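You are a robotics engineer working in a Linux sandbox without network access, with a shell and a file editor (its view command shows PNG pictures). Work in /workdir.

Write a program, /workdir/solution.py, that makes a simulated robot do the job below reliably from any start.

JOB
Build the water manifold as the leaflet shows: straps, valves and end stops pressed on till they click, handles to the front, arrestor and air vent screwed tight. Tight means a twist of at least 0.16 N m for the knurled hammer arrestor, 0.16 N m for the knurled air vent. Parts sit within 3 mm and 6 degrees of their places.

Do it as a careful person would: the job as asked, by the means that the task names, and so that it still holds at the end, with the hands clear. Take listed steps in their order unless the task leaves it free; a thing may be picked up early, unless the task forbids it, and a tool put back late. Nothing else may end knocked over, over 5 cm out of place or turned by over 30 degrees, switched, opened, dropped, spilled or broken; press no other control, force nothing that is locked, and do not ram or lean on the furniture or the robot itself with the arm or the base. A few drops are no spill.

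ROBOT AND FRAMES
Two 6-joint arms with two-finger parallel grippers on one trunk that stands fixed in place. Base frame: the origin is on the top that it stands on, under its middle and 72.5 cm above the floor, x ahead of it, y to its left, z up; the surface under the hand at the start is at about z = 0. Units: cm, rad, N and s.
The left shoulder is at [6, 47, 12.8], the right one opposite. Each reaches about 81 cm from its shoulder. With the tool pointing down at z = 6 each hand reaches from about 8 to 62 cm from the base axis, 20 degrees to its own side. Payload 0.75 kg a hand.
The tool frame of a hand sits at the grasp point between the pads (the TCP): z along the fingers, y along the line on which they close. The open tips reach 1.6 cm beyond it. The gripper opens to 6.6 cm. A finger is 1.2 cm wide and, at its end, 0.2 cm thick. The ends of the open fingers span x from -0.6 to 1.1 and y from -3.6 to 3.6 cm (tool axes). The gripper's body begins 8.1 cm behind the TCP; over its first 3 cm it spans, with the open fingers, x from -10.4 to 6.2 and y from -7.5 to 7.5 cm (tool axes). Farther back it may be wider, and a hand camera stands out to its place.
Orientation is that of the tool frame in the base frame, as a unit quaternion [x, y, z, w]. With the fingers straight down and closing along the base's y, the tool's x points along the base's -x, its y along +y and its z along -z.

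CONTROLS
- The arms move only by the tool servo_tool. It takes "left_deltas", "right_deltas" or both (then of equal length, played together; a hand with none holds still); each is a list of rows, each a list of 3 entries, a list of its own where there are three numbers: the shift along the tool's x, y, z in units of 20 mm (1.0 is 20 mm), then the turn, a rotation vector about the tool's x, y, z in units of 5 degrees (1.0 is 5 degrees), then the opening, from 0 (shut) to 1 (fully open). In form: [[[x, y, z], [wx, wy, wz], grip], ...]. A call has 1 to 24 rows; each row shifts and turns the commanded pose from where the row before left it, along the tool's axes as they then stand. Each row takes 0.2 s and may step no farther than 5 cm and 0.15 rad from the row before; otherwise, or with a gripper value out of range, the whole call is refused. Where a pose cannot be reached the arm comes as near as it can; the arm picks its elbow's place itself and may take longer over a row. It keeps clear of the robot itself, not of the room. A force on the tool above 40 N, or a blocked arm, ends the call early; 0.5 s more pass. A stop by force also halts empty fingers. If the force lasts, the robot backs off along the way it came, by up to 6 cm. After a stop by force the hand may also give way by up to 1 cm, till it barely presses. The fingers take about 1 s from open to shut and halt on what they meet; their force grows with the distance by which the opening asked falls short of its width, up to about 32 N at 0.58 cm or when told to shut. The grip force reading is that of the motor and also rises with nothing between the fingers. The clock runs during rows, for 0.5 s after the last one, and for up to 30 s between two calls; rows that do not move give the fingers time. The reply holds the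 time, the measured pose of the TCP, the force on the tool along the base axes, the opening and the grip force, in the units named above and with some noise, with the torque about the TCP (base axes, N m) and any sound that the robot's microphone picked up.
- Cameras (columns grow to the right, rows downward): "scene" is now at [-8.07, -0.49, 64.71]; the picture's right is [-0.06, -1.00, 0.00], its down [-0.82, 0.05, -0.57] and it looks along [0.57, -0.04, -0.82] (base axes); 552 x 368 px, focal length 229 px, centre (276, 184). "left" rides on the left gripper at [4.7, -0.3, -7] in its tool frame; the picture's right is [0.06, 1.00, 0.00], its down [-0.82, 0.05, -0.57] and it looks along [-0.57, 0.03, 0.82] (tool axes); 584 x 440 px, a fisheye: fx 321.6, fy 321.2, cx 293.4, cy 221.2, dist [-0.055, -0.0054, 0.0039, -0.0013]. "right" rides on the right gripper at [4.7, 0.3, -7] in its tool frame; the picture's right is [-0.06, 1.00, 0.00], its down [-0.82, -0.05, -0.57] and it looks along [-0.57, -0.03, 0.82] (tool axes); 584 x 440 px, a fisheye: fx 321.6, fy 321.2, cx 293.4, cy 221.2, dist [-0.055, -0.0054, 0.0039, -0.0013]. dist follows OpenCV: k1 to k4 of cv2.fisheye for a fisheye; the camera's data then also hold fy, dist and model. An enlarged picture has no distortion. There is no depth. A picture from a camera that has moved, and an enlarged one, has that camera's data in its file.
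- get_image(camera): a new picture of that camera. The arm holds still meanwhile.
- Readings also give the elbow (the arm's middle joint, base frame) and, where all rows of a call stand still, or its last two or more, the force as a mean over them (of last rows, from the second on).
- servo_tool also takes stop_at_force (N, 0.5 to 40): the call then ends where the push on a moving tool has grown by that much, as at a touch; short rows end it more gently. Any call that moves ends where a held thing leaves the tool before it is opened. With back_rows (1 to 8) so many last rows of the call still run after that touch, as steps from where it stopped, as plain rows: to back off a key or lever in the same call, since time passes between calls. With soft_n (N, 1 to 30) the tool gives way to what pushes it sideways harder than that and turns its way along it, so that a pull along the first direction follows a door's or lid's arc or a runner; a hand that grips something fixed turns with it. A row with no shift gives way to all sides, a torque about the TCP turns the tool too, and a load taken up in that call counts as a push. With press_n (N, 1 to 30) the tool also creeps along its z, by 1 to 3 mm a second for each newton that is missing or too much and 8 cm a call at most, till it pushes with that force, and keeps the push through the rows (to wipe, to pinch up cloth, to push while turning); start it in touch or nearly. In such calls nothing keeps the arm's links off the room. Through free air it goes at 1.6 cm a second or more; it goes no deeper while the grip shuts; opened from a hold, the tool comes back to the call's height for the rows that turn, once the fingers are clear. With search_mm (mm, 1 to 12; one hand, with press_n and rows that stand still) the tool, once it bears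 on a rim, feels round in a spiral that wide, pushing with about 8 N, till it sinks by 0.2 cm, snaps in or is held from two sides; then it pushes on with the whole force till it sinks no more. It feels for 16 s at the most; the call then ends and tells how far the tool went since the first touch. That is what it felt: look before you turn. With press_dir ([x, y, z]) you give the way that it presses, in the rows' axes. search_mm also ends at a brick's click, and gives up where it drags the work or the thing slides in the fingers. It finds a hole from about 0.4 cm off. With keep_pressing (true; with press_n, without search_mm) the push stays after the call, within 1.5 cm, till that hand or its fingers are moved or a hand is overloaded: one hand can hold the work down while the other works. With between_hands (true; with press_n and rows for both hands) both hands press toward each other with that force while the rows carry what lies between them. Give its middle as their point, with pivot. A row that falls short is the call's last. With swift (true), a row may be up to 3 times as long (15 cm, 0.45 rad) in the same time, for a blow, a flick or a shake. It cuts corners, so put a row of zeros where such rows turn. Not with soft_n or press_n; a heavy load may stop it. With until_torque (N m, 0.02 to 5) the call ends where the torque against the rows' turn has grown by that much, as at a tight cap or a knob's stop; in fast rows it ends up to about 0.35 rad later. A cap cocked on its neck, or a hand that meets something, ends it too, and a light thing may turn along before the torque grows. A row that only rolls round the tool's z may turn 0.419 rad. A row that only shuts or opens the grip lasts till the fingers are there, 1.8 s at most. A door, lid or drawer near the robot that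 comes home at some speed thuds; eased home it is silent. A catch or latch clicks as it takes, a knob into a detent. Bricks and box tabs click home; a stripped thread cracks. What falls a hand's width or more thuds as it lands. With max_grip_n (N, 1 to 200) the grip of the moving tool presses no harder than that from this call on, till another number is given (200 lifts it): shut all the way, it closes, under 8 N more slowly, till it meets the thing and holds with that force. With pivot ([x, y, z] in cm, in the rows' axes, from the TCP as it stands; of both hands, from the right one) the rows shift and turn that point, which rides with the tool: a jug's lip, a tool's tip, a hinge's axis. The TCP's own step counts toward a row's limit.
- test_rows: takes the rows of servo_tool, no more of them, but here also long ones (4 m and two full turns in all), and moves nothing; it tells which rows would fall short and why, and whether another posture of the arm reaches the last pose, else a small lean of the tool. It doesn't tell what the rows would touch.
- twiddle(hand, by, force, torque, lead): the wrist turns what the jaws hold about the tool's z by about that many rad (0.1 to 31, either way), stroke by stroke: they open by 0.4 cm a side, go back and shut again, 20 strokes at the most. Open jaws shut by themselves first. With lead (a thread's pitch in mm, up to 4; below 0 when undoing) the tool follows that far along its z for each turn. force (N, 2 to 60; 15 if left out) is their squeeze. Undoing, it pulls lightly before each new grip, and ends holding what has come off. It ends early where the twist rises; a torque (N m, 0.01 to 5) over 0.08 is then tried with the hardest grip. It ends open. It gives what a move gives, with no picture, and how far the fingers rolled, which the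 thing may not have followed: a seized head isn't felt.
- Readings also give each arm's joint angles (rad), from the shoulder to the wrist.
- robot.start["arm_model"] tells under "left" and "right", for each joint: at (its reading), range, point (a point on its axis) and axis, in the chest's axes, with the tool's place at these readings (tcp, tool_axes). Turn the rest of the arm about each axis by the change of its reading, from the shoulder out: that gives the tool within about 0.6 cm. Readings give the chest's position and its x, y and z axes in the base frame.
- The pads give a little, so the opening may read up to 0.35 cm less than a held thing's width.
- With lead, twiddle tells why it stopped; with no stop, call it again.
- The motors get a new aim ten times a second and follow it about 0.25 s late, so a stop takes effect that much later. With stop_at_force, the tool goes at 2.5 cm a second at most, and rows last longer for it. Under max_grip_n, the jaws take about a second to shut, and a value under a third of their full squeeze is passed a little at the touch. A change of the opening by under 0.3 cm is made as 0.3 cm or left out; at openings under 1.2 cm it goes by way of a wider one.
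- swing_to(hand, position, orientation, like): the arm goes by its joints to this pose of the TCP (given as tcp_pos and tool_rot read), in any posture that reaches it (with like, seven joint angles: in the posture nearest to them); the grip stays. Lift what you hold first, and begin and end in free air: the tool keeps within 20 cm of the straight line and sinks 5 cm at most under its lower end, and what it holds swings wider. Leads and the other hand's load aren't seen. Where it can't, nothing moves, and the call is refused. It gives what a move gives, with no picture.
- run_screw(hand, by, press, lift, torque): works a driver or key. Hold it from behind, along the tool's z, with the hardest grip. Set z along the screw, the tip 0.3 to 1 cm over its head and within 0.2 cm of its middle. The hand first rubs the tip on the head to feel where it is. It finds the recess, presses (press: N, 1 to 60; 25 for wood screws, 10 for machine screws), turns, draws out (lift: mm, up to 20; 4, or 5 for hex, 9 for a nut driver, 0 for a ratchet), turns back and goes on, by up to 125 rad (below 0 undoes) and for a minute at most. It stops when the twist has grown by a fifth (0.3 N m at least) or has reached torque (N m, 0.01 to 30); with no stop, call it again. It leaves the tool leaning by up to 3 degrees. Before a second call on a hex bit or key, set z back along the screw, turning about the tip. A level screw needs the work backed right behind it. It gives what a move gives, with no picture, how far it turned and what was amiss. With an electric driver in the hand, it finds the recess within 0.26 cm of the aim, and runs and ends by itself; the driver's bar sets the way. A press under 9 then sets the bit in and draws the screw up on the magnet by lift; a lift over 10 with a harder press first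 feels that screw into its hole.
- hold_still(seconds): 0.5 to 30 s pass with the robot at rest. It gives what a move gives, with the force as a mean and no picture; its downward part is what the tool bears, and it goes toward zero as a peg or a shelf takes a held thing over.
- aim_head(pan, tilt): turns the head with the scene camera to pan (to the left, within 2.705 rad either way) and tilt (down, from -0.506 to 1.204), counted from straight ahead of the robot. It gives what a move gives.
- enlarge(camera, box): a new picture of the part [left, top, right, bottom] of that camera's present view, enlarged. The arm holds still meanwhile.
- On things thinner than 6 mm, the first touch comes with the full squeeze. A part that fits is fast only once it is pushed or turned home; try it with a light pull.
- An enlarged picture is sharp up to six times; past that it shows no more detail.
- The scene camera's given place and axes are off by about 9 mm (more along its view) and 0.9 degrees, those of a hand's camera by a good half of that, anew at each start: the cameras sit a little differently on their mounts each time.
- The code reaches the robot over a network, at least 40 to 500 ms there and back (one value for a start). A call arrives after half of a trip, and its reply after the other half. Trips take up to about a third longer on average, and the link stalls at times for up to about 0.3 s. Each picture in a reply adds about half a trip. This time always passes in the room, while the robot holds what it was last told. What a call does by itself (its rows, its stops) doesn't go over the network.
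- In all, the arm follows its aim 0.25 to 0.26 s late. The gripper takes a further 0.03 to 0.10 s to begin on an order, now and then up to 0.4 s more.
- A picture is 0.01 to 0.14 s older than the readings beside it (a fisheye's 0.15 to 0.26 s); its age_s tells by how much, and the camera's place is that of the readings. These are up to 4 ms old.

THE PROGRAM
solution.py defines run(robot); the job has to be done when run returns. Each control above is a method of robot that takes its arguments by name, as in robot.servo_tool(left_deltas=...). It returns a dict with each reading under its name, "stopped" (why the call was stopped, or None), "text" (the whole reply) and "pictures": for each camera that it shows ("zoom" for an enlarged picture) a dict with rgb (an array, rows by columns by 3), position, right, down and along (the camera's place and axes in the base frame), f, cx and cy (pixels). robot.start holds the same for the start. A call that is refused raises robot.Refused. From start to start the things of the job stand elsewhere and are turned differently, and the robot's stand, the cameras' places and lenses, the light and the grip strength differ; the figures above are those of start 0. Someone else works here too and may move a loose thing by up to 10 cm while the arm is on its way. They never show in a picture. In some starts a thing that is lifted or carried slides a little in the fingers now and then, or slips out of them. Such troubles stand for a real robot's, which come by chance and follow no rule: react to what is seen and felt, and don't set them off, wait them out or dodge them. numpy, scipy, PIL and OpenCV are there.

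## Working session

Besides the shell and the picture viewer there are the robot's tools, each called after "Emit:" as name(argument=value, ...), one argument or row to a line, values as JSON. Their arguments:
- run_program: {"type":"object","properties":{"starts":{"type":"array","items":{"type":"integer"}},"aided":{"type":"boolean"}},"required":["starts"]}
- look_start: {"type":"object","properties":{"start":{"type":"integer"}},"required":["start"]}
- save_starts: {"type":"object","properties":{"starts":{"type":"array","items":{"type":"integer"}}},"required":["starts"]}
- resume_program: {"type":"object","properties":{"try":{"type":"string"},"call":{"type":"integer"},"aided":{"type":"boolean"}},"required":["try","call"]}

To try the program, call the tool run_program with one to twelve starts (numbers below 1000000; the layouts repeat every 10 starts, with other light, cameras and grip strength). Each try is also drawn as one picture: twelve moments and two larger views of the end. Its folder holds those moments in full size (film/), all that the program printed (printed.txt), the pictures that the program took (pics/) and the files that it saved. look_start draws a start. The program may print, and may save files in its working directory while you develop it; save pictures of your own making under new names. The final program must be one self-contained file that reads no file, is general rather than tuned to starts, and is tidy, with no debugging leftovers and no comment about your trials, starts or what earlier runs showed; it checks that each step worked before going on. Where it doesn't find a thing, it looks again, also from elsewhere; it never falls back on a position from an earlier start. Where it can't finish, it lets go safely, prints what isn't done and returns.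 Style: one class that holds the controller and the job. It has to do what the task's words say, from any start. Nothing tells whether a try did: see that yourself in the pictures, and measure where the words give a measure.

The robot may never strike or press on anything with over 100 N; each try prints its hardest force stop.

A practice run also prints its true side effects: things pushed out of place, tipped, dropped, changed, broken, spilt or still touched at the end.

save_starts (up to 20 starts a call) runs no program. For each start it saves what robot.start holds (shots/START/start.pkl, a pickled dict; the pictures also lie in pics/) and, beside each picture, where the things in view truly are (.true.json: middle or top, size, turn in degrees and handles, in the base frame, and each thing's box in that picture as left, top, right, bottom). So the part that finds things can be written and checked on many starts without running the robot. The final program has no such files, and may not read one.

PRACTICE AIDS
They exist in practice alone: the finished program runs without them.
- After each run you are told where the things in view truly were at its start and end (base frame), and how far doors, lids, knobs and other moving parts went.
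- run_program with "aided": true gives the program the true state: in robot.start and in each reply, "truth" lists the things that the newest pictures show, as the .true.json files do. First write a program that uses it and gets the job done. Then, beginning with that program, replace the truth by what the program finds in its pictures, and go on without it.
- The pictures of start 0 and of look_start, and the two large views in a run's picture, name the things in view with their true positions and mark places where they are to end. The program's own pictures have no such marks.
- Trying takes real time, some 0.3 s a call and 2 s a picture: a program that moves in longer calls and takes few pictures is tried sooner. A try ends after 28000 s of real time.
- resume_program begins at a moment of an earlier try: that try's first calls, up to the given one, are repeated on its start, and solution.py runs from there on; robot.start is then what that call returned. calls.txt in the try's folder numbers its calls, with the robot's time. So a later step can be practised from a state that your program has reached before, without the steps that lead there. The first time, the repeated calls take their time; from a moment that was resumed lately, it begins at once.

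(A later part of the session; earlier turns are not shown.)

```bash
cd /workdir && cat src/10_geom* src/20_parts* src/30_fit*
```

```text
"""Builds the water manifold shown on the leaflet with two arms.

All lengths are in cm. Every part has a small solid model made of blocks and
cones. The models are matched to the edges in the camera pictures, which tells
where the parts are and where the hands truly are relative to them.
"""
import contextlib
import itertools
import math
from collections import Counter
from types import SimpleNamespace

import cv2
import numpy as np
from scipy.spatial import cKDTree
from scipy.spatial.transform import Rotation


class Record(SimpleNamespace):
    """Named fields, compared by identity."""
    __eq__, __ne__, __hash__ = object.__eq__, object.__ne__, object.__hash__


# ---------------------------------------------------------------- rigid motion

X, Y, Z = np.eye(3)
DEG = math.pi / 180


def unit(v):
    return v / np.maximum(np.linalg.norm(v, axis=-1, keepdims=True), 1e-12)


def exp_rot(w):
    return cv2.Rodrigues(np.asarray(w, float))[0]


def log_rot(rot):
    return Rotation.from_matrix(rot).as_rotvec()


def pose(position=(0, 0, 0), rot=None):
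    out = np.eye(4)
    out[:3, 3] = position
    if rot is not None:
        out[:3, :3] = rot
    return out


def turned(axis, angle):
    return pose(rot=exp_rot(axis * angle))


def inv(a):
    return pose(-a[:3, :3].T @ a[:3, 3], a[:3, :3].T)


def apply(a, points):
    return np.asarray(points) @ a[:3, :3].T + a[:3, 3]


def nudged(a, twist):
    """Shifts a pose and turns it about its own origin, both along the outer axes."""
    return pose(a[:3, 3] + twist[:3], exp_rot(twist[3:]) @ a[:3, :3])


def offset(a, b):
    """The twist that nudges pose b to pose a."""
    return np.r_[a[:3, 3] - b[:3, 3], log_rot(a[:3, :3] @ b[:3, :3].T)]


def adjoint(a):
    """Takes a twist in the frame of pose a to a twist about the outer origin."""
    rot = a[:3, :3]
    return np.block([[rot, np.cross(a[:3, 3], rot.T).T], [np.zeros((3, 3)), rot]])


def lifted(a, height):
    return pose(Z * height) @ a


def aligning(a, b):
    """The shortest rotation that takes direction a to direction b."""
    axis = np.cross(a, b)
    return exp_rot(unit(axis) * math.atan2(np.linalg.norm(axis), a @ b))


def heading(v):
    return math.atan2(v[1], v[0])


def wrap(angle):
    return (angle + math.pi) % (2 * math.pi) - math.pi


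# ---------------------------------------------------------------- solid models

OPAQUE, TABLE, WOOD, STEEL, BLUE, RED, BRASS, COPPER, BLACK, WHITE, BORE, PAPER = range(-1, 11)
CORNERS = np.array(list(itertools.product((0, 1), repeat=3)))
BLOCK_EDGES = np.array([(a, a + bit) for bit in (1, 2, 4) for a in range(8) if not a & bit])
BLOCK_FACES = np.array([(0, 1, 3, 2), (4, 6, 7, 5), (0, 4, 5, 1), (2, 3, 7, 6), (0, 2, 6, 4), (1, 5, 7, 3)])


def block(material, xs, ys, zs, top=None):
    """A box, or with top = (xs, ys) a box that tapers from zs[0] to zs[1]."""
    spans = [(sorted(xs), sorted(ys)), tuple(map(sorted, top or (xs, ys)))]
    return [('block', material, [(spans[k][0][i], spans[k][1][j], zs[k]) for i, j, k in CORNERS])]


def lathe(material, profile, at=(0, 0, 0), axis=Z):
    """A solid of revolution through the (height, radius) pairs of the profile."""
    return [('cone', material, [*(np.array(at) + axis * z0), *axis, z1 - z0, r0, r1])
            for (z0, r0), (z1, r1) in zip(profile, profile[1:])]


def solid(*groups):
    pieces = [piece for group in groups for piece in group]
    blocks = [p for p in pieces if p[0] == 'block']
    cones = [p for p in pieces if p[0] == 'cone']
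    return make_solid(np.array([p[2] for p in blocks], float).reshape(-1, 8, 3),
                      np.array([p[2] for p in cones], float).reshape(-1, 9), np.array([p[1] for p in blocks + cones]))


def make_solid(blocks, cones, materials):
    shape = Record(blocks=blocks, cones=cones, materials=materials)
    shape.skin = skin(shape)
    shape.bounds = np.where(CORNERS, shape.skin.max(0), shape.skin.min(0))
    return shape


def skin(shape, spacing=0.7):
    """Points all over the surface of a solid."""
    def fractions(length):
        return np.linspace(0, 1, 2 + int(length / spacing))[:, None]

    points = []
    for a, b, c, d in shape.blocks[:, BLOCK_FACES].reshape(-1, 4, 3):
        u, v = fractions(np.linalg.norm(b - a)), fractions(np.linalg.norm(d - a))[:, None]
        points.append((a + (b - a) * u) * (1 - v) + (d + (c - d) * u) * v)
    for *frame, length, r0, r1 in shape.cones:
        turn, v = fractions(2 * math.pi * max(r0, r1)) * 2 * math.pi, fractions(length)[:, None]
        ring = (X * np.cos(turn) + Y * np.sin(turn)) @ aligning(Z, np.array(frame[3:])).T
        points.append(frame[:3] + v * length * frame[3:] + ring * (r0 + (r1 - r0) * v))
    points = np.concatenate([p.reshape(-1, 3) for p in points])
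    return points[np.unique(np.round(points / (spacing / 2)), axis=0, return_index=True)[1]]


def compose(items):
    """Puts (solid, pose) pairs into one world that rays can be cast into."""
    blocks = np.concatenate([apply(at, s.blocks) for s, at in items])
    cones = np.concatenate([np.c_[apply(at, s.cones[:, :3]), s.cones[:, 3:6] @ at[:3, :3].T, s.cones[:, 6:]]
                            for s, at in items])
    owner = [[k] * len(s.blocks) for k, (s, _) in enumerate(items)]
    owner += [[k] * len(s.cones) for k, (s, _) in enumerate(items)]
    material = [s.materials[:len(s.blocks)] for s, _ in items] + [s.materials[len(s.blocks):] for s, _ in items]
    faces = blocks[:, BLOCK_FACES]
    middle = blocks.mean(1)
    normal = unit(np.cross(faces[:, :, 2] - faces[:, :, 0], faces[:, :, 3] - faces[:, :, 1]))
    normal *= np.sign(((faces.mean(2) - middle[:, None]) * normal).sum(2))[..., None]
    return Record(blocks=blocks, cones=cones, normal=normal, level=(normal * faces.mean(2)).sum(2),
                  owner=np.array(sum(owner, []) + [-1]), material=np.concatenate(material + [[TABLE]]),
                  middle=np.r_[middle, cones[:, :3] + cones[:, 3:6] * cones[:, 6:7] / 2],
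                  radius=np.r_[np.linalg.norm(blocks - middle[:, None], axis=2).max(1),
                               np.hypot(cones[:, 6] / 2, cones[:, 7:].max(1))])


def cast(world, origin, rays):
    """For unit rays: the piece that each meets first (-1: none), how far, and the normal there."""
    towards = world.middle - origin
    least = np.sqrt(np.maximum((towards ** 2).sum(1) - world.radius ** 2, 0))
    least[least == 0] = -np.inf
    piece, ray = np.nonzero(towards @ rays.T >= least[:, None])
    count = len(world.blocks)
    split = np.searchsorted(piece, count)
    with np.errstate(divide='ignore', invalid='ignore'):
        b, d = piece[:split], rays[ray[:split]]
        slope = np.einsum('kfc,kc->kf', world.normal[b], d)
        t = (world.level - world.normal @ origin)[b] / slope
        entering = np.where(slope < 0, t, -np.inf)
        t_block = entering.max(1)
        t_block[t_block > np.where(slope >= 0, t, np.inf).min(1)] = np.inf
        n_block = world.normal[b, entering.argmax(1)]

        cone, d = world.cones[piece[split:] - count], rays[ray[split:]]
        start, axis, length, r0 = origin - cone[:, :3], cone[:, 3:6], cone[:, 6], cone[:, 7]
        taper = (cone[:, 8] - r0) / length
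        sz, dz = (start * axis).sum(1), (d * axis).sum(1)
        sr, dr = start - axis * sz[:, None], d - axis * dz[:, None]
        qa = (dr * dr).sum(1) - (taper * dz) ** 2
        qb = (sr * dr).sum(1) - (r0 + taper * sz) * taper * dz
        qc = (sr * sr).sum(1) - (r0 + taper * sz) ** 2
        t_side = (-qb - np.sqrt(qb * qb - qa * qc)) / qa
        on_side = (sz + t_side * dz >= 0) & (sz + t_side * dz <= length)
        t_cap = (np.where(dz > 0, 0, length) - sz) / dz
        on_cap = (qa * t_cap + 2 * qb) * t_cap + qc <= 0
        t_cone = np.where(on_cap, t_cap, np.where(on_side, t_side, np.inf))
        n_cone = np.where(on_cap[:, None], -axis * np.sign(dz)[:, None],
                          unit(unit(sr + dr * t_side[:, None]) - axis * taper[:, None]))
    t = np.r_[t_block, t_cone]
    order = np.flatnonzero((t > 0) & np.isfinite(t))
    order = order[np.argsort(-t[order])]
    met, far, normal = np.full(len(rays), -1), np.full(len(rays), 1e3), np.tile(Z, (len(rays), 1))
    met[ray[order]], far[ray[order]], normal[ray[order]] = piece[order], t[order], np.r_[n_block, n_cone][order]
    return met, far, normal


def spread(counts):
    """For each of several lines, its index and evenly spaced fractions along it."""
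    counts = np.maximum(counts, 1).astype(int)
    index = np.repeat(np.arange(len(counts)), counts)
    return index, (np.arange(len(index)) - np.repeat(np.cumsum(counts) - counts, counts) + 0.5) / counts[index]


def outline(world, origin, spacing, chosen):
    """Points, tangents and pieces along the edges and contours of the chosen pieces, `spacing` rad apart."""
    count = len(world.blocks)
    step = spacing * np.maximum(np.linalg.norm(world.middle - origin, axis=1), 5)
    b, c = np.flatnonzero(chosen[:count]), np.flatnonzero(chosen[count:])
    cone = world.cones[c]
    axis, length, radii = cone[:, 3:6], cone[:, 6], cone[:, 7:]
    ends = np.stack([cone[:, :3], cone[:, :3] + axis * length[:, None]], 1)
    view = origin - cone[:, :3]
    height = (view * axis).sum(1)
    across = view - axis * height[:, None]
    u = unit(across + 1e-9)
    v = np.cross(axis, u)
    cosine = (radii[:, 0] + (radii[:, 1] - radii[:, 0]) / length * height) / (np.linalg.norm(across, axis=1) + 1e-9)
    seen = np.abs(cosine) < 1
    lines, pieces = [world.blocks[b][:, BLOCK_EDGES].reshape(-1, 2, 3)], [np.repeat(b, 12)]
    for side in (1, -1):
        radial = u * cosine[:, None] + v * side * np.sqrt(np.maximum(1 - cosine ** 2, 0))[:, None]
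        lines.append((ends + radii[:, :, None] * radial[:, None])[seen])
        pieces.append(c[seen] + count)
    lines, pieces = np.concatenate(lines), np.concatenate(pieces)
    along = lines[:, 1] - lines[:, 0]
    k, t = spread(np.round(np.linalg.norm(along, axis=1) / step[pieces]))
    rim, turn = spread(np.round(2 * math.pi * radii / step[c + count, None]).ravel())
    cos, sin = np.cos(2 * math.pi * turn)[:, None], np.sin(2 * math.pi * turn)[:, None]
    ring = ends.reshape(-1, 3)[rim] + radii.ravel()[rim, None] * (u[rim // 2] * cos + v[rim // 2] * sin)
    return (np.r_[lines[k, 0] + along[k] * t[:, None], ring],
            np.r_[unit(along[k]), v[rim // 2] * cos - u[rim // 2] * sin],
            np.r_[pieces[k], c[rim // 2] + count])


# ---------------------------------------------------------------- cameras

def camera_pose(picture):
    axes = np.c_[picture['right'], picture['down'], picture['along']]
    return pose(picture['position'], Rotation.from_matrix(axes).as_matrix())


def project(view, points):
    local = apply(inv(view.pose), points)
    return local[..., :2] / np.maximum(local[..., 2:], 1e-3) * view.f + view.centre


def rays_through(view, pixels):
    flat = (np.asarray(pixels, float) - view.centre) / view.f
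    return unit(np.concatenate([flat, np.ones_like(flat[..., :1])], -1)) @ view.pose[:3, :3].T


def on_level(view, pixels, height):
    rays = rays_through(view, pixels)
    return view.pose[:3, 3] + rays * (height - view.pose[2, 3]) / rays[..., 2:]


def in_frame(view, pixels, margin=0):
    size = view.rgb.shape[1::-1]
    return ((pixels >= margin) & (pixels <= np.array(size) - 1 - margin)).all(-1)


def sample(image, pixels):
    pixels = np.asarray(pixels, np.float32)
    return cv2.remap(image, pixels[..., 0], pixels[..., 1], cv2.INTER_LINEAR, borderMode=cv2.BORDER_REPLICATE)


# ---------------------------------------------------------------- the parts
# A part's frame lies in the middle of its foot; on the board, x runs to the right and y to the back.

PORT_PITCH, BAR_ROW, POST_X = 5.4, 4.2, 14.85
UPRIGHT = pose()
HOLES = [pose((x, y, 0.4)) for y in (-5, 0, 5) for x in (-2.5, 2.5)]


def board_solid():
    pieces = [block(WOOD, (-18, 18), (-8.48, 8.48), (0, 1.8)),
              block(BLUE, (-4.48, 4.48), (6.48, 8.15), (1.75, 1.81)),
              block(RED, (-4.48, 4.48), (-6.48, -8.15), (1.75, 1.81))]
    for side in (1, -1):
        xs, x = (side * 13.45, side * 16.6), side * POST_X
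        pieces += [block(STEEL, xs, ys, (2.78, 4)) for ys in ((-6.6, -5.6), (-2.8, 2.8), (5.6, 6.6))]
        pieces += [block(STEEL, xs, (-6.6, 6.6), (1.8, 2.78)),
                   block(STEEL, (side * 16.1, side * 16.6), (-6.6, 6.6), (2.78, 4)),
                   block(STEEL, (x - 1.12, x + 1.12), (-1.12, 1.12), (4, 5.4)),
                   block(STEEL, (x - 0.52, x + 0.52), (-0.52, 0.52), (5.4, 6.7))]
    return solid(*pieces)


def bar_solid(colour):
    stubs = [lathe(COPPER, [(2.5, 0.77), (4.62, 0.77), (4.72, 0.67)], X * PORT_PITCH * k) for k in (-2, -1, 0, 1)]
    return solid(block(colour, (-16, 16), (-1.28, 1.28), (0, 2.5)), *stubs,
                 lathe(BRASS, [(2.5, 0.77), (3.83, 0.77), (3.93, 0.67)], X * PORT_PITCH * 2))


def valve_solid(colour):
    return solid(lathe(WHITE, [(0, 1.27), (0.15, 1.27)]), lathe(BRASS, [(0.15, 1.34), (5.85, 1.34)]),
                 lathe(WHITE, [(5.85, 1.27), (6, 1.27)]), lathe(BORE, [(-0.005, 0.8), (6.005, 0.8)]),
                 lathe(BRASS, [(1.2, 0.49), (1.96, 0.49)], Z * 3, -Y),
                 block(colour, (-0.57, 0.57), (-1.96, -2.635), (1.47, 4.53)))


def pipe_solid(colour):
    return solid(lathe(colour, [(0, 0.77), (9, 0.77)]), lathe(BORE, [(-0.005, 0.575), (9.005, 0.575)]))


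def lying(height, radius, slope=0.0, roll=0.0):
    """The pose of a round part that lies along x with its middle over the origin."""
    return pose(Z * radius) @ turned(Y, math.pi / 2 + slope) @ turned(Z, roll) @ pose(-Z * height / 2)


def kind(shape, colour, *rests):
    """rests: the ways in which it can rest on a table, each with the range of headings worth trying."""
    return Record(solid=shape, colour=colour, rests=[(at, span * DEG) for at, span in rests])


KINDS = {
    'board': kind(board_solid(), WOOD, (UPRIGHT, 360)),
    'leaflet': kind(solid(block(PAPER, (-21, 21), (0, 0.3), (0.2, 25.9), ((-21, 21), (14.85, 15.15)))),
                    PAPER, (turned(Z, -105 * DEG), 30)),
    'rack': kind(solid(block(WOOD, (-4.7, 4.7), (-7.2, 7.2), (0, 2.97))), WOOD, (UPRIGHT, 180)),
    'strap': kind(solid(*[block(BLACK, (s * 0.55, s * 6.37), (-1.19, 1.19), (0, 1.37)) for s in (1, -1)],
                        *[block(BLACK, (-0.55, 0.55), (s * 0.55, s * 1.19), (0, 1.37)) for s in (1, -1)]),
                  BLACK, (UPRIGHT, 180)),
    'end stop': kind(solid(lathe(BRASS, [(0, 1.33), (2.62, 1.33), (2.93, 1.03)])),
                     BRASS, (UPRIGHT, 0), (lying(2.93, 1.35), 360)),
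    'vent': kind(solid(lathe(BRASS, [(0, 1.59), (1.93, 1.59)]),
                       lathe(STEEL, [(1.93, 1.59), (2.4, 1.78), (5.72, 1.78), (6.22, 1.375)]),
                       lathe(RED, [(6.22, 0.485), (7.15, 0.485)])),
                 BRASS, (UPRIGHT, 0), (lying(7.15, 1.8), 360)),
    'arrestor': kind(solid(lathe(BRASS, [(0, 1.595), (1.77, 1.595)]),
                           lathe(COPPER, [(1.77, 1.33), (9.53, 1.33), (10.03, 1.2), (10.43, 0.85), (10.68, 0.28)])),
                     COPPER, (UPRIGHT, 0), (lying(10.7, 1.5, 2 * DEG), 360))}
for name, colour in (('blue', BLUE), ('red', RED)):
    KINDS[f'{name} bar'] = kind(bar_solid(colour), colour, (UPRIGHT, 360), *[
        (pose(Z * 1.28) @ turned(X, side * math.pi / 2) @ pose(-Z * 1.25), 360) for side in (1, -1)])
    KINDS[f'{name} valve'] = kind(valve_solid(colour), BRASS, (UPRIGHT, 360), (lying(6, 1.35, 0, 17 * DEG), 360))
    KINDS[f'{name} pipe'] = kind(pipe_solid(colour), colour, (lying(9, 0.8), 180), (UPRIGHT, 0))


# ---------------------------------------------------------------- matching models to pictures

# Per material, from TABLE to PAPER: the middle and half range of its hue, its saturations and its brightnesses.
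LOOKS = np.array([(0, 180, 0, 0.19, 78, 195), (36, 8, 0.21, 0.52, 35, 205), (0, 180, 0, 0.2, 45, 999),
                  (216, 14, 0.3, 9, 12, 999), (3, 8, 0.3, 9, 15, 999), (43, 9, 0.5, 9, 25, 999),
                  (22, 9, 0.48, 9, 20, 999), (0, 180, 0, 0.22, 0, 62), (0, 180, 0, 0.24, 95, 999),
                  (0, 180, 0, 9, 0, 48), (0, 180, 0, 9, 0, 999)], np.float32)


def tones(rgb):
    """Hue, saturation and brightness; highlights get back some of the saturation that they lose."""
    rgb = np.ascontiguousarray(rgb, np.float32)
    bright = rgb.max(-1)
    saturation = (bright - rgb.min(-1)) / (bright + 15) * (1 + np.maximum(bright - 175, 0) / 40)
    return np.stack([cv2.cvtColor(rgb, cv2.COLOR_RGB2HSV)[..., 0], saturation, bright], -1)


def likeness(tone, material):
    """How well colours suit materials, from 0 to 1. Glare suits any metal."""
    hue, span, dullest, purest, darkest, brightest = np.moveaxis(LOOKS[material], -1, 0)
    h, s, v = np.moveaxis(tone, -1, 0)
    away = (np.maximum(np.abs((h - hue + 180) % 360 - 180) - span, 0) / 4) ** 2
    away += ((s - np.clip(s, dullest, purest)) / 0.06) ** 2 + ((v - np.clip(v, darkest, brightest)) / (4 + v / 9)) ** 2
    return np.maximum(1 / (1 + away), np.isin(material, (BRASS, COPPER)) * np.clip((v - 195) / 25, 0, 0.8))


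def make_view(picture, at):
    rgb = cv2.GaussianBlur(picture['rgb'].astype(np.float32), (0, 0), 0.7)
    return Record(pose=at, f=picture['f'], centre=np.array([picture['cx'], picture['cy']]) - 0.5,
                  rgb=rgb, tone=tones(rgb))


def visible_edges(view, world, wanted, spacing=6, clear=3.5):
    """The model edges of the wanted bodies that should show in the view, with the material on either side."""
    origin = view.pose[:3, 3]
    centre = apply(inv(view.pose), world.middle)
    near = np.linalg.norm(centre[:, :2], axis=1) - world.radius * 2.5 < centre[:, 2] * 1000 / view.f
    point, tangent, piece = outline(world, origin, spacing / view.f, np.isin(world.owner[:-1], wanted) & near)
    pixel = project(view, point)
    keep = in_frame(view, pixel, 6) & ((point - origin) @ view.pose[:3, 2] > 2)
    point, tangent, piece, pixel = point[keep], tangent[keep], piece[keep], pixel[keep]
    distance = np.linalg.norm(point - origin, axis=1)
    keep = cast(world, origin, unit(point - origin))[1] > distance - 0.03
    point, tangent, piece, pixel, distance = point[keep], tangent[keep], piece[keep], pixel[keep], distance[keep]
    along = unit(project(view, point + tangent * 0.01) - pixel)
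    across = along[:, ::-1] * (1, -1)
    probes = pixel[:, None] + across[:, None] * np.array([-clear, -0.4, 0.4, clear])[:, None]
    met, far, normal = cast(world, origin, rays_through(view, probes.reshape(-1, 2)))
    met, far, normal = met.reshape(-1, 4), far.reshape(-1, 4), normal.reshape(-1, 4, 3)
    material = world.material[met]
    step = np.abs(far[:, 1] - far[:, 2]) > 0.5
    crease = (normal[:, 1] * normal[:, 2]).sum(1) < 0.5
    differ = material[:, 1] != material[:, 2]
    keep = (differ | step | crease) & (met[:, 1:3] == piece[:, None]).any(1)
    keep &= (material[:, 0] == material[:, 1]) & (material[:, 3] == material[:, 2])
    keep &= (material >= 0).all(1)
    keep &= differ | ((normal[:, :2].prod(1).sum(1) > 0.8) & (normal[:, 2:].prod(1).sum(1) > 0.8))
    return Record(point=point[keep], across=across[keep], sides=material[keep, 1:3], piece=piece[keep],
                  owner=world.owner[piece[keep]], weight=np.where(differ, 1.0, 0.35)[keep])


def edge_candidates(view, edges, reach, count=4):
    """The likeliest places of each model edge in the picture, as offsets across it, and their merits."""
    pad = 4
    steps = np.arange(-reach - pad, reach + pad + 1)
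    line = project(view, edges.point)[:, None] + edges.across[:, None] * steps[:, None]
    along = (edges.across[:, ::-1] * (1, -1))[:, None]
    rgb = sum(sample(view.rgb, line + along * k) for k in (-1.5, 0, 1.5)) / 3
    tone = tones(rgb)
    slope = np.linalg.norm(rgb[:, 2:] - rgb[:, :-2], axis=2)
    before, at, after = (slope[:, pad - 1 + k:slope.shape[1] - pad + 1 + k] for k in (-1, 0, 1))
    first, second = tone[:, 1:-2 * pad + 1], tone[:, 2 * pad - 1:-1]
    contrast = at / (rgb[:, pad:-pad].mean(2) + 30)
    merit = contrast ** 2 / (contrast ** 2 + 0.08 ** 2) * (at > before) * (at >= after)
    merit *= np.sqrt(likeness(first, edges.sides[:, :1]) * likeness(second, edges.sides[:, 1:]))
    merit *= in_frame(view, line[:, pad:-pad], 3) * (0.5 + 0.5 * np.minimum(contrast / 0.4, 1))
    place = steps[pad:-pad] + np.clip(0.5 * (after - before) / np.maximum(2 * at - before - after, 1e-3), -0.5, 0.5)
    best = np.argsort(-merit, axis=1)[:, :count]
    return np.take_along_axis(place, best, 1), np.take_along_axis(merit, best, 1)


def edge_gradient(view, edges):
    """How many pixels each edge point moves across its edge per cm of shift."""
    local = apply(inv(view.pose), edges.point)
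    flat = local[:, :2] / local[:, 2:]
    return np.c_[edges.across, -(edges.across * flat).sum(1)] * view.f / local[:, 2:] @ view.pose[:3, :3].T


def best_shift(view, edges, reach):
    """The shift in pixels that puts the most model edges between the right colours."""
    keep = np.flatnonzero(edges.sides[:, 0] != edges.sides[:, 1])
    keep = keep[::len(keep) // 400 + 1]
    if len(keep) < 8:
        return np.zeros(2)
    pixel, across, sides = project(view, edges.point[keep]), edges.across[keep], edges.sides[keep]
    steps = np.arange(-reach, reach + 1, 3)
    shifts = np.stack(np.meshgrid(steps, steps), -1).reshape(-1, 2)
    score = np.zeros(len(shifts))
    for material in np.unique(sides):
        like = likeness(view.tone, material)
        for side, sign in ((0, 1), (1, -1)):
            mine = sides[:, side] == material
            if mine.any():
                at, out = pixel[mine, None] + shifts, across[mine, None] * 3.5 * sign
                score += (sample(like, at - out) - sample(like, at + out)).sum(0)
    return shifts[np.argmax(score * (1 - 0.15 * (shifts ** 2).sum(1) / reach ** 2))]


def soft_match(place, merit, predicted, blur):
    """Weighs each edge's candidates by merit and nearness: the pull on the edge and its weight."""
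    gap = place - predicted[:, None]
    share = merit * np.exp(-0.5 * (gap / blur) ** 2)
    total = share.sum(1)
    return (share * gap).sum(1) / (total + 1e-12), total / (total + 0.15)
```

```bash
cd /workdir && cat src/35_search* src/40_arm* src/50_belief*
```

```text
# ---------------------------------------------------------------- searching a picture for parts

STRAY = 0.3  # how well a pixel is explained by something unknown


def mosaic(whole, tiles, f=720):
    """One sharp picture out of a camera's whole picture and enlarged parts of it."""
    scale = f / whole['f']
    size = tuple(int(n * scale) for n in whole['rgb'].shape[1::-1])
    centre = np.array([whole['cx'], whole['cy']]) * scale

    def spread_out(picture, layer):
        zoom = f / picture['f']
        shift = centre - 0.5 - zoom * (np.array([picture['cx'], picture['cy']]) - 0.5)
        return cv2.warpAffine(layer.astype(np.float32), np.c_[np.eye(2) * zoom, shift], size, flags=cv2.INTER_CUBIC)

    rough = spread_out(whole, whole['rgb'])
    sharp = rough.copy()
    for tile in tiles:
        rgb = spread_out(tile, tile['rgb'])
        inside = cv2.erode(spread_out(tile, np.ones(tile['rgb'].shape[:2])), np.ones((5, 5))) > 0.5
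        sharp[inside] = rgb[inside] * rough[inside].mean() / rgb[inside].mean()
    return dict(whole, rgb=np.clip(sharp, 0, 255), f=f, cx=centre[0], cy=centre[1])


def make_canvas(view, items, grain=0.22):
    """A coarse copy of a view that records how well the things placed so far explain each pixel."""
    origin = view.pose[:3, 3]
    scale = min(1.0, 1.2 * origin[2] / grain / view.f)
    rgb = cv2.resize(view.rgb, None, fx=scale, fy=scale, interpolation=cv2.INTER_AREA)
    canvas = Record(pose=view.pose, f=view.f * scale, centre=(view.centre + 0.5) * scale - 0.5, grain=grain,
                    view=view, items=[])
    tone = tones(rgb)
    canvas.like = np.stack([likeness(tone, material) for material in range(PAPER + 1)], -1)
    canvas.like[..., STEEL] = np.minimum(canvas.like[..., STEEL], likeness(np.minimum(tone, (360, 9, 195)), TABLE))
    canvas.like[..., PAPER] = np.maximum(canvas.like[..., TABLE], STRAY) + printed(rgb, grain) - 0.5
    canvas.rays = rays_through(canvas, np.stack(np.meshgrid(*map(np.arange, rgb.shape[1::-1])), -1))
    canvas.depth, canvas.material = np.full(rgb.shape[:2], 500.0), np.full(rgb.shape[:2], TABLE)
    canvas.explained = np.maximum(canvas.like[..., TABLE], STRAY)
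    for shape, at in items:
        paint(canvas, shape, at)
    return canvas


def printed(rgb, grain):
    """How much each place looks like fine dark print on a light sheet."""
    grey = rgb.mean(2)
    sheet = cv2.morphologyEx(grey, cv2.MORPH_CLOSE, np.ones((5, 5)))
    ink = np.clip((sheet - grey) / (sheet + 20) - 0.05, 0, 0.15)
    return np.clip(cv2.GaussianBlur(ink, (0, 0), 0.9 / grain) * 30, 0, 1)


def stamp(canvas, shape, at, most=None):
    """The pixels that a solid covers (about `most` of them): rows, columns, materials, depths, and their area."""
    corners = project(canvas, apply(at, shape.bounds))
    low = np.maximum(corners.min(0), 0).astype(int)
    high = np.minimum(corners.max(0) + 2, canvas.depth.shape[::-1]).astype(int)
    step = 1 if most is None else 1 + int(math.sqrt(np.maximum(high - low, 0).prod() / most))
    cols, rows = (a.ravel() for a in np.meshgrid(*(np.arange(a, b, step) for a, b in zip(low, high))))
    world = compose([(shape, at)])
    met, far, _ = cast(world, canvas.pose[:3, 3], canvas.rays[rows, cols])
    hit = met >= 0
    return rows[hit], cols[hit], world.material[met[hit]], far[hit], step * step


def paint(canvas, shape, at):
    canvas.items.append((shape, at))
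    rows, cols, material, far, _ = stamp(canvas, shape, at)
    front = far < canvas.depth[rows, cols]
    rows, cols, material = rows[front], cols[front], material[front]
    canvas.depth[rows, cols], canvas.material[rows, cols] = far[front], material
    canvas.explained[rows, cols] = np.where(np.isin(material, (OPAQUE, PAPER)), 1,
                                            np.maximum(canvas.like[rows, cols, material], STRAY))


def gains(canvas, rows, cols, material, far):
    """How much better pixels would be explained by these materials, and whether they would show."""
    shows = (rows >= 0) & (rows < canvas.depth.shape[0]) & (cols >= 0) & (cols < canvas.depth.shape[1])
    rows, cols = rows * shows, cols * shows
    shows &= far < canvas.depth[rows, cols]
    return (canvas.like[rows, cols, material] - canvas.explained[rows, cols]) * shows, shows


def gain_of(canvas, shape, at):
    """How many square cm more are explained by putting a solid there."""
    rows, cols, material, far, area = stamp(canvas, shape, at, 4000)
    return (gains(canvas, rows, cols, material, far)[0] * (far / canvas.f) ** 2).sum() * area


def appraise(canvas, shape, at):
    """How sure it is that a solid lies there, going by its colours and its outline, from 0 to 1."""
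    rows, cols, material, far, _ = stamp(canvas, shape, at, 4000)
    shows = gains(canvas, rows, cols, material, far)[1]
    edges = visible_edges(canvas.view, compose([(shape, at)] + canvas.items), [0], 4)
    telling = shows & ~np.isin(material, (STEEL, WHITE))
    if len(edges.point) < 10 or not telling.any() or shows.mean() < 0.25:
        return 0.0
    reach = max(3, round(0.2 * canvas.view.f / far.mean()))
    outline_fit = np.average(edge_candidates(canvas.view, edges, reach)[1][:, 0], weights=edges.weight)
    return min(canvas.like[rows, cols, material][telling].mean(), 1) * min(outline_fit / 0.6, 1)


def climb(canvas, shape, at, step):
    """Slides and turns a solid on its level for as long as that gains anything."""
    size = np.linalg.norm(np.ptp(apply(at, shape.bounds)[:, :2], axis=0)) / 2
    best = gain_of(canvas, shape, at)
    while step > 0.09:
        before = best
        for twist in np.diag([1, 1, 0, 0, 0, 1 / size])[[0, 1, 5]] * step:
            for tried in (nudged(at, twist), nudged(at, -twist)):
                gain = gain_of(canvas, shape, tried)
                if gain > best:
                    at, best = tried, gain
                    break
        if best == before:
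            step /= 2
    return at


def seeds(canvas, kind, count, allowed):
    """Pixels in the middle of unexplained patches of a kind's colour."""
    size = np.ptp(kind.solid.bounds, axis=0)
    blur = np.clip(np.median(size) / 3, 0.6, 4) / canvas.grain
    spare = cv2.GaussianBlur(np.maximum(canvas.like[..., kind.colour] - canvas.explained, 0), (0, 0), blur) * allowed
    found = []
    while len(found) < count and spare.max() > 0.12:
        found.append(np.array(np.unravel_index(spare.argmax(), spare.shape)[::-1]))
        cv2.circle(spare, found[-1].tolist(), int(max(size.max() / 4, 1.8) / canvas.grain), 0, -1)
    return found


def proposals(canvas, kind, seed, level):
    """The likeliest poses in which a kind of part could rest on a level near a pixel."""
    size = np.ptp(kind.solid.bounds, axis=0).max()
    steps = np.unique(np.round(np.linspace(-1, 1, 17) * max(size * 0.5, 2) / canvas.grain).astype(int))
    shifts = np.stack(np.meshgrid(steps, steps), -1).reshape(-1, 2)
    best = []
    for rest, span in kind.rests:
        scored = []
        for yaw in np.arange(0, span + 1e-3, np.clip(3 / size, 0.12, 0.5)):
            at = turned(Z, yaw) @ rest
            middle = apply(at, kind.solid.bounds.mean(0))
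            at = pose(on_level(canvas, seed, level + middle[2]) - middle) @ at
            rows, cols, material, far, area = stamp(canvas, kind.solid, at, 700)
            gain = gains(canvas, rows + shifts[:, 1:], cols + shifts[:, :1], material, far)[0].sum(1) * area
            ends = on_level(canvas, [seed, seed + shifts[gain.argmax()]], level + middle[2])
            scored.append((gain.max(), pose(ends[1] - ends[0]) @ at, span))
        best.append(max(scored, key=lambda item: item[0]))
    out = []
    for gain, at, span in best:
        if gain > 0.75 * max(item[0] for item in best):
            out.append(climb(canvas, kind.solid, at, np.clip(size / 25, 0.2, 0.8)))
            if span > 1.5 * math.pi:
                middle = apply(out[-1], kind.solid.bounds.mean(0))
                out.append(climb(canvas, kind.solid, pose(middle) @ turned(Z, math.pi) @ pose(-middle) @ out[-1], 0.1))
    return out


def search(canvas, names, possible, levels):
    """Finds parts of the named kinds, one for each mention, and paints them in. Returns names and poses.
    possible(points, level) tells where on a level something can rest."""
    missing, found = list(names), []
    allowed = possible(on_level(canvas, np.stack(np.meshgrid(*map(np.arange, canvas.depth.shape[1::-1])), -1), 2), 0)
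    for least in (0.7, 0.55, 0.45):
        tried = []
        for name in sorted(set(missing)):
            kind = KINDS[name]
            rivals = sum(KINDS[other].colour == kind.colour for other in missing)
            tried += [(name, at, appraise(canvas, kind.solid, at) * (0.9 + 0.1 * at[2, 2]))
                      for seed in seeds(canvas, kind, rivals + 2, allowed) for level in levels
                      if level == 0 or possible(on_level(canvas, seed, level + 1), level)
                      for at in proposals(canvas, kind, seed, level) if possible(at[:3, 3], level)]
        while True:
            rated = [(gain_of(canvas, KINDS[name].solid, at) * sure, name, at, sure) for name, at, sure in tried
                     if name in missing and sure > least]
            if not rated or max(item[0] for item in rated) < 0.8:
                break
            _, name, at, sure = max(rated, key=lambda item: item[0])
            found.append((name, at))
            paint(canvas, KINDS[name].solid, at)
            missing.remove(name)
    return found


# ---------------------------------------------------------------- arm kinematics

JOINTS = [0, 1, 3, 4, 5, 6]


def make_chain(model, chest):
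    """Link lengths, and the signs that turn readings into angles about z, y, y, z, y, z of the upright arm."""
    at, points = np.array(model['at'])[JOINTS], np.array(model['point'])[JOINTS] + chest
    axes = unit(np.array(model['axis'])[JOINTS])
    rot, upright, links = np.eye(3), [], []
    for j, end in enumerate([*points[1:], np.array(model['tcp']) + chest]):
        upright.append(rot.T @ axes[j])
        rot = exp_rot(axes[j] * at[j]) @ rot
        links.append(rot.T @ (end - points[j]))
    sign = np.sign((np.array(upright) * [Z, Y, Y, Z, Y, Z]).sum(1))
    return Record(sign=sign, shoulder=points[1], upper=links[1] * (1, 0, 1), fore=links[2][2] + links[3][2],
                  hand=links[4][2] + links[5][2], zero=np.zeros(6),
                  limits=np.sort(np.array(model['range'])[JOINTS] * sign[:, None], axis=1))


def spins(axis, angles):
    i, j = (0, 1) if axis == 'z' else (2, 0)
    out = np.zeros(np.shape(angles) + (3, 3))
    out[..., 3 - i - j, 3 - i - j] = 1
    out[..., i, i] = out[..., j, j] = np.cos(angles)
    out[..., j, i] = np.sin(angles)
    out[..., i, j] = -out[..., j, i]
    return out


def forward(chain, q):
    """For joint angles (or an array of them): the tool's pose, the joints' places and their axes."""
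    frames = list(itertools.accumulate((spins(a, q[..., j]) for j, a in enumerate('zyyzyz')), np.matmul))
    elbow = chain.shoulder + frames[1] @ chain.upper
    wrist = elbow + frames[2][..., 2] * chain.fore
    tool = np.zeros(q.shape[:-1] + (4, 4))
    tool[..., :3, :3], tool[..., :3, 3], tool[..., 3, 3] = frames[5], wrist + frames[5][..., 2] * chain.hand, 1
    shoulder = np.broadcast_to(chain.shoulder, elbow.shape)
    return (tool, np.stack([shoulder, shoulder, elbow, wrist, wrist, wrist], -2),
            np.stack([f[..., 2 if a == 'z' else 1] for f, a in zip(frames, 'zyyzyz')], -2))


def jacobian(chain, q, point=None):
    """The twist of a point that rides on the tool (the TCP if none is given) per radian of each joint."""
    tool, places, axes = forward(chain, q)
    return np.c_[np.cross(axes, (tool[:3, 3] if point is None else point) - places), axes].T


def inverse(chain, tool, near=None):
    """Joint angles for a tool pose, elbow up, with the wrist as in `near`; None if it is out of reach."""
    reach = tool[:3, 3] - tool[:3, 2] * chain.hand - chain.shoulder
    upper, span = np.linalg.norm(chain.upper), np.linalg.norm(reach)
    bend = (span ** 2 - upper ** 2 - chain.fore ** 2) / (2 * upper * chain.fore)
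    if abs(bend) > 1:
        return None
    bend, crank = math.acos(bend), math.atan2(chain.upper[0], chain.upper[2])
    lean = math.acos(reach[2] / span) - math.atan2(chain.fore * math.sin(bend), upper + chain.fore * math.cos(bend))
    waist = heading(reach)
    rest = (spins('z', waist) @ spins('y', lean + bend)).T @ tool[:3, :3]
    q = np.array([waist, lean - crank, bend + crank, math.atan2(rest[1, 2], rest[0, 2]),
                  math.acos(np.clip(rest[2, 2], -1, 1)), math.atan2(rest[2, 1], -rest[2, 0])])
    if near is None:
        return q
    other = np.r_[q[:3], q[3] + math.pi, -q[4], q[5] + math.pi]
    return min((near + wrap(option - near) for option in (q, other)), key=lambda o: np.abs(o - near).sum())


# ---------------------------------------------------------------- the robot's own shape

def finger_solid(side):
    """The wedge at the end is exact and can be matched; the frame behind it is only enclosed."""
    return solid(block(BLACK, (-1.53, 1.7), (side * 0.39, side * 2.0), (-2.5, 1.6), ((-0.11, 0.89), (0, side * 0.16))),
                 block(OPAQUE, (-2.4, 3.5), (side * 0.2, side * 2.7), (-5.5, -2.45),
                       ((-1.6, 1.85), (side * 0.3, side * 2.1))),
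                 block(OPAQUE, (-2.7, 3.5), (side * 0.2, side * 2.7), (-8.1, -5.5)))


FINGERS = {side: finger_solid(side) for side in (1, -1)}
PALM = solid(block(OPAQUE, (-2.7, 2.7), (-7.5, 7.5), (-11.6, -8.1)), block(OPAQUE, (-4.2, 4.2), (-4.2, 4.2), (-24, -10)),
             block(OPAQUE, (-11.2, -3), (-2.6, 2.6), (-15.2, -9.8)))
LENS = solid(block(OPAQUE, (2.7, 6.3), (-1.4, 1.4), (-9, -6.7)))
UPPER_ARM = solid(block(OPAQUE, (-4, 4), (-5, 5), (-4, 33)), block(OPAQUE, (-4, 10), (-5, 5), (25, 34)))
FOREARM = solid(block(OPAQUE, (-4.2, 4.2), (-4.2, 4.2), (-4, 33)))
PEDESTAL = solid(lathe(OPAQUE, [(0, 12), (2.5, 12), (6, 7), (17, 7)]), block(OPAQUE, (-26, 0), (-8, 8), (0, 4)))
MAST = solid(lathe(OPAQUE, [(0, 6), (2, 6), (7, 3.5)]),
             block(OPAQUE, (-4, 3), (-2.8, 2.8), (0, 50), ((-19, -12.5), (-2.2, 2.2))))


def hand_shape(tool, width):
    """The solids of a hand, with their poses."""
    return [*[(shape, tool @ pose(Y * side * width / 2)) for side, shape in FINGERS.items()], (PALM, tool), (LENS, tool)]


def arm_shape(chain, q, width):
    tool, places, _ = forward(chain, q)
    return [*hand_shape(tool, width), (UPPER_ARM, pose(places[1], spins('z', q[0]) @ spins('y', q[1]))),
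            (FOREARM, pose(places[2], spins('z', q[0]) @ spins('y', q[1] + q[2])))]


# ---------------------------------------------------------------- what is believed about the scene
# Parts, cameras and hands form a tree of bodies. One covariance matrix covers the errors of all
# their poses and of the arms' readings, and every picture updates them together.

ARM_OFFSET, ARM_SLACK, ARM_FLEX, ARM_STAND = slice(0, 6), slice(6, 12), slice(12, 18), slice(18, 21)
SLACK = np.array([2, 2.5, 3, 4, 4, 4]) * 1e-3
ARM_DOUBT = np.r_[[0.035] * 6, SLACK, 1e-4, 0.015, 0.015, 0.015, 0.015, 1e-4, [0.15] * 3]


def add_body(belief, doubt, **fields):
    size = len(belief.cov)
    belief.cov = np.pad(belief.cov, (0, len(doubt)))
    belief.cov[size:, size:] = np.diag(np.square(doubt))
    belief.bodies.append(Record(**{'parent': None, 'chain': None, **fields}, slot=slice(size, size + len(doubt))))
    return belief.bodies[-1]


def located(body):
    if body.chain:
        return forward(body.chain, true_angles(body, body.q))[0]
    return body.local if body.parent is None else located(body.parent) @ body.local


def middle_of(body):
    return apply(located(body), body.solid.bounds.mean(0))


def rides_on(body, other):
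    return body is other or body.parent is not None and rides_on(body.parent, other)


def leverage(chain, q):
    """How much the hand's weight loads each joint, about 1 at a middle reach."""
    return jacobian(chain, q, apply(forward(chain, q)[0], -10 * Z))[2] / -30


def true_angles(arm, q):
    return q + arm.error[ARM_OFFSET] + arm.error[ARM_SLACK] + arm.error[ARM_FLEX] * leverage(arm.chain, q)


def angles_as_read(arm, q):
    guess = 2 * q - true_angles(arm, q)
    return guess + q - true_angles(arm, guess)


def sensitivity(belief, body):
    """How a body moves, as a twist about the origin, with each entry of the state."""
    out = np.zeros((6, len(belief.cov))) if body.parent is None else sensitivity(belief, body.parent)
    if body.chain:
        rates = jacobian(body.chain, true_angles(body, body.q), np.zeros(3))
        out[:, body.slot] = np.c_[rates, rates, rates * leverage(body.chain, body.q), np.eye(6, 3)]
    elif body.slot.stop > body.slot.start:
        out[:, body.slot] = adjoint(located(body))
    return out


def correct(belief, change):
    for body in belief.bodies:
        mine = change[body.slot]
        if body.chain:
            body.error = body.error + mine
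            body.chain = Record(**{**vars(body.chain), 'shoulder': body.chain.shoulder + mine[ARM_STAND],
                                   'zero': body.error[ARM_OFFSET]})
        elif mine.any():
            body.local = body.local @ pose(mine[:3], exp_rot(mine[3:]))


def loosen(belief, body, doubt, frame=None):
    """Adds doubt about a body's pose: three shifts and three turns in a frame, or else about its middle."""
    at = located(body)
    rates = adjoint(inv(at) @ (pose(middle_of(body)) if frame is None else frame))
    belief.cov[body.slot, body.slot] += rates @ np.diag(np.square(doubt)) @ rates.T


def attach(belief, body, parent, at, doubt, frame=None):
    """Starts afresh with a body at a pose, riding on a parent (None: on the table)."""
    body.parent, body.local = parent, at if parent is None else inv(located(parent)) @ at
    belief.cov[body.slot], belief.cov[:, body.slot] = 0, 0
    loosen(belief, body, doubt, frame)


def memo(belief):
    """A copy of all that matching a picture may change."""
    return belief.cov.copy(), [(body, dict(vars(body))) for body in belief.bodies]


def recall(belief, saved):
    belief.cov = saved[0].copy()
    for body, fields in saved[1]:
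        vars(body).update(fields)


def arm_moved(belief, arm, q):
    """Takes in new joint readings; what was learnt about the joints' slack fades with the way gone."""
    keep = math.exp(-np.linalg.norm(q - arm.q) / 0.8)
    slack = np.arange(arm.slot.start, arm.slot.stop)[ARM_SLACK]
    arm.q = q
    arm.error[ARM_SLACK] *= keep
    belief.cov[slack] *= keep
    belief.cov[:, slack] *= keep
    belief.cov[slack, slack] += (1 - keep ** 2) * SLACK ** 2


def edge_model(belief, view, camera, shown, others, wanted):
    """The edges of the wanted bodies in a view, and how many pixels they move with each entry of the state."""
    view.pose = located(camera)
    world = compose([(body.solid, located(body)) for body in shown] + others)
    edges = visible_edges(view, world, [k for k, body in enumerate(shown) if body in wanted])
    gradient = edge_gradient(view, edges)
    twists = np.c_[gradient, np.cross(edges.point, gradient)]
    edges.rates = np.zeros((len(twists), len(belief.cov)))
    of_camera = sensitivity(belief, camera)
    for k in np.unique(edges.owner):
        edges.rates[edges.owner == k] = twists[edges.owner == k] @ (sensitivity(belief, shown[k]) - of_camera)
    return edges


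def posterior(cov, rates, weight, target):
    """The change of state, and the gain matrix, that best brings rates @ change to the target."""
    used = np.flatnonzero(np.abs(rates).max(0, initial=0) > 1e-6)
    rates = rates[:, used]
    information = (rates.T * weight) @ rates
    gain = cov[:, used] @ np.linalg.inv(np.eye(len(used)) + information @ cov[np.ix_(used, used)])
    return gain @ (rates.T @ (weight * target)), cov - gain @ information @ cov[used]


def register(belief, view, camera, shown, others, wanted, rough=()):
    """Matches the wanted bodies to a view and corrects the belief. The groups of bodies in `rough` are first
    sought by their colours alone. Returns, for each shown body, how many edge points show and the share matched."""
    total, hints = np.zeros(len(belief.cov)), []
    for group in rough:
        edges = edge_model(belief, view, camera, shown, others, group)
        if len(edges.point) > 10:
            doubt = np.sqrt(((edges.rates @ belief.cov) * edges.rates).sum(1))
            shift = best_shift(view, edges, int(np.clip(3.5 * np.percentile(doubt, 80), 9, 120)))
            hints.append((edges.rates, np.full(len(doubt), 0.3 / len(doubt)), edges.across @ shift + edges.rates @ total))
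            change = posterior(belief.cov, *map(np.concatenate, zip(*hints)))[0]
            correct(belief, change - total)
            total = change
    reach = None
    while reach is None or reach > 4:
        edges = edge_model(belief, view, camera, shown, others, wanted)
        if not len(edges.point):
            correct(belief, -total)
            return np.zeros((2, len(shown)))
        doubt = np.sqrt(np.maximum(((edges.rates @ belief.cov) * edges.rates).sum(1), 0))
        reach = int(np.clip(3 * np.percentile(doubt, 97), 7, 30) if reach is None else max(reach * 0.5, 4))
        place, merit = edge_candidates(view, edges, reach)
        change = total
        for blur in np.geomspace(reach / 2, max(reach / 5, 1), 5):
            blur = np.clip(1.5 * doubt, 1, blur)[:, None]
            pull, weight = soft_match(place, merit, edges.rates @ (change - total), blur)
            change, cov = posterior(belief.cov, edges.rates, weight * edges.weight / (1.5 + blur[:, 0]) ** 2,
                                    pull + edges.rates @ change)
        matched = soft_match(place, merit, edges.rates @ (change - total), 1.5)[1]
        correct(belief, change - total)
        total = change
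    belief.cov = (cov + cov.T) / 2
    count = np.bincount(edges.owner, edges.weight, len(shown))
    return np.array([count, np.bincount(edges.owner, edges.weight * matched, len(shown)) / np.maximum(count, 1)])
```

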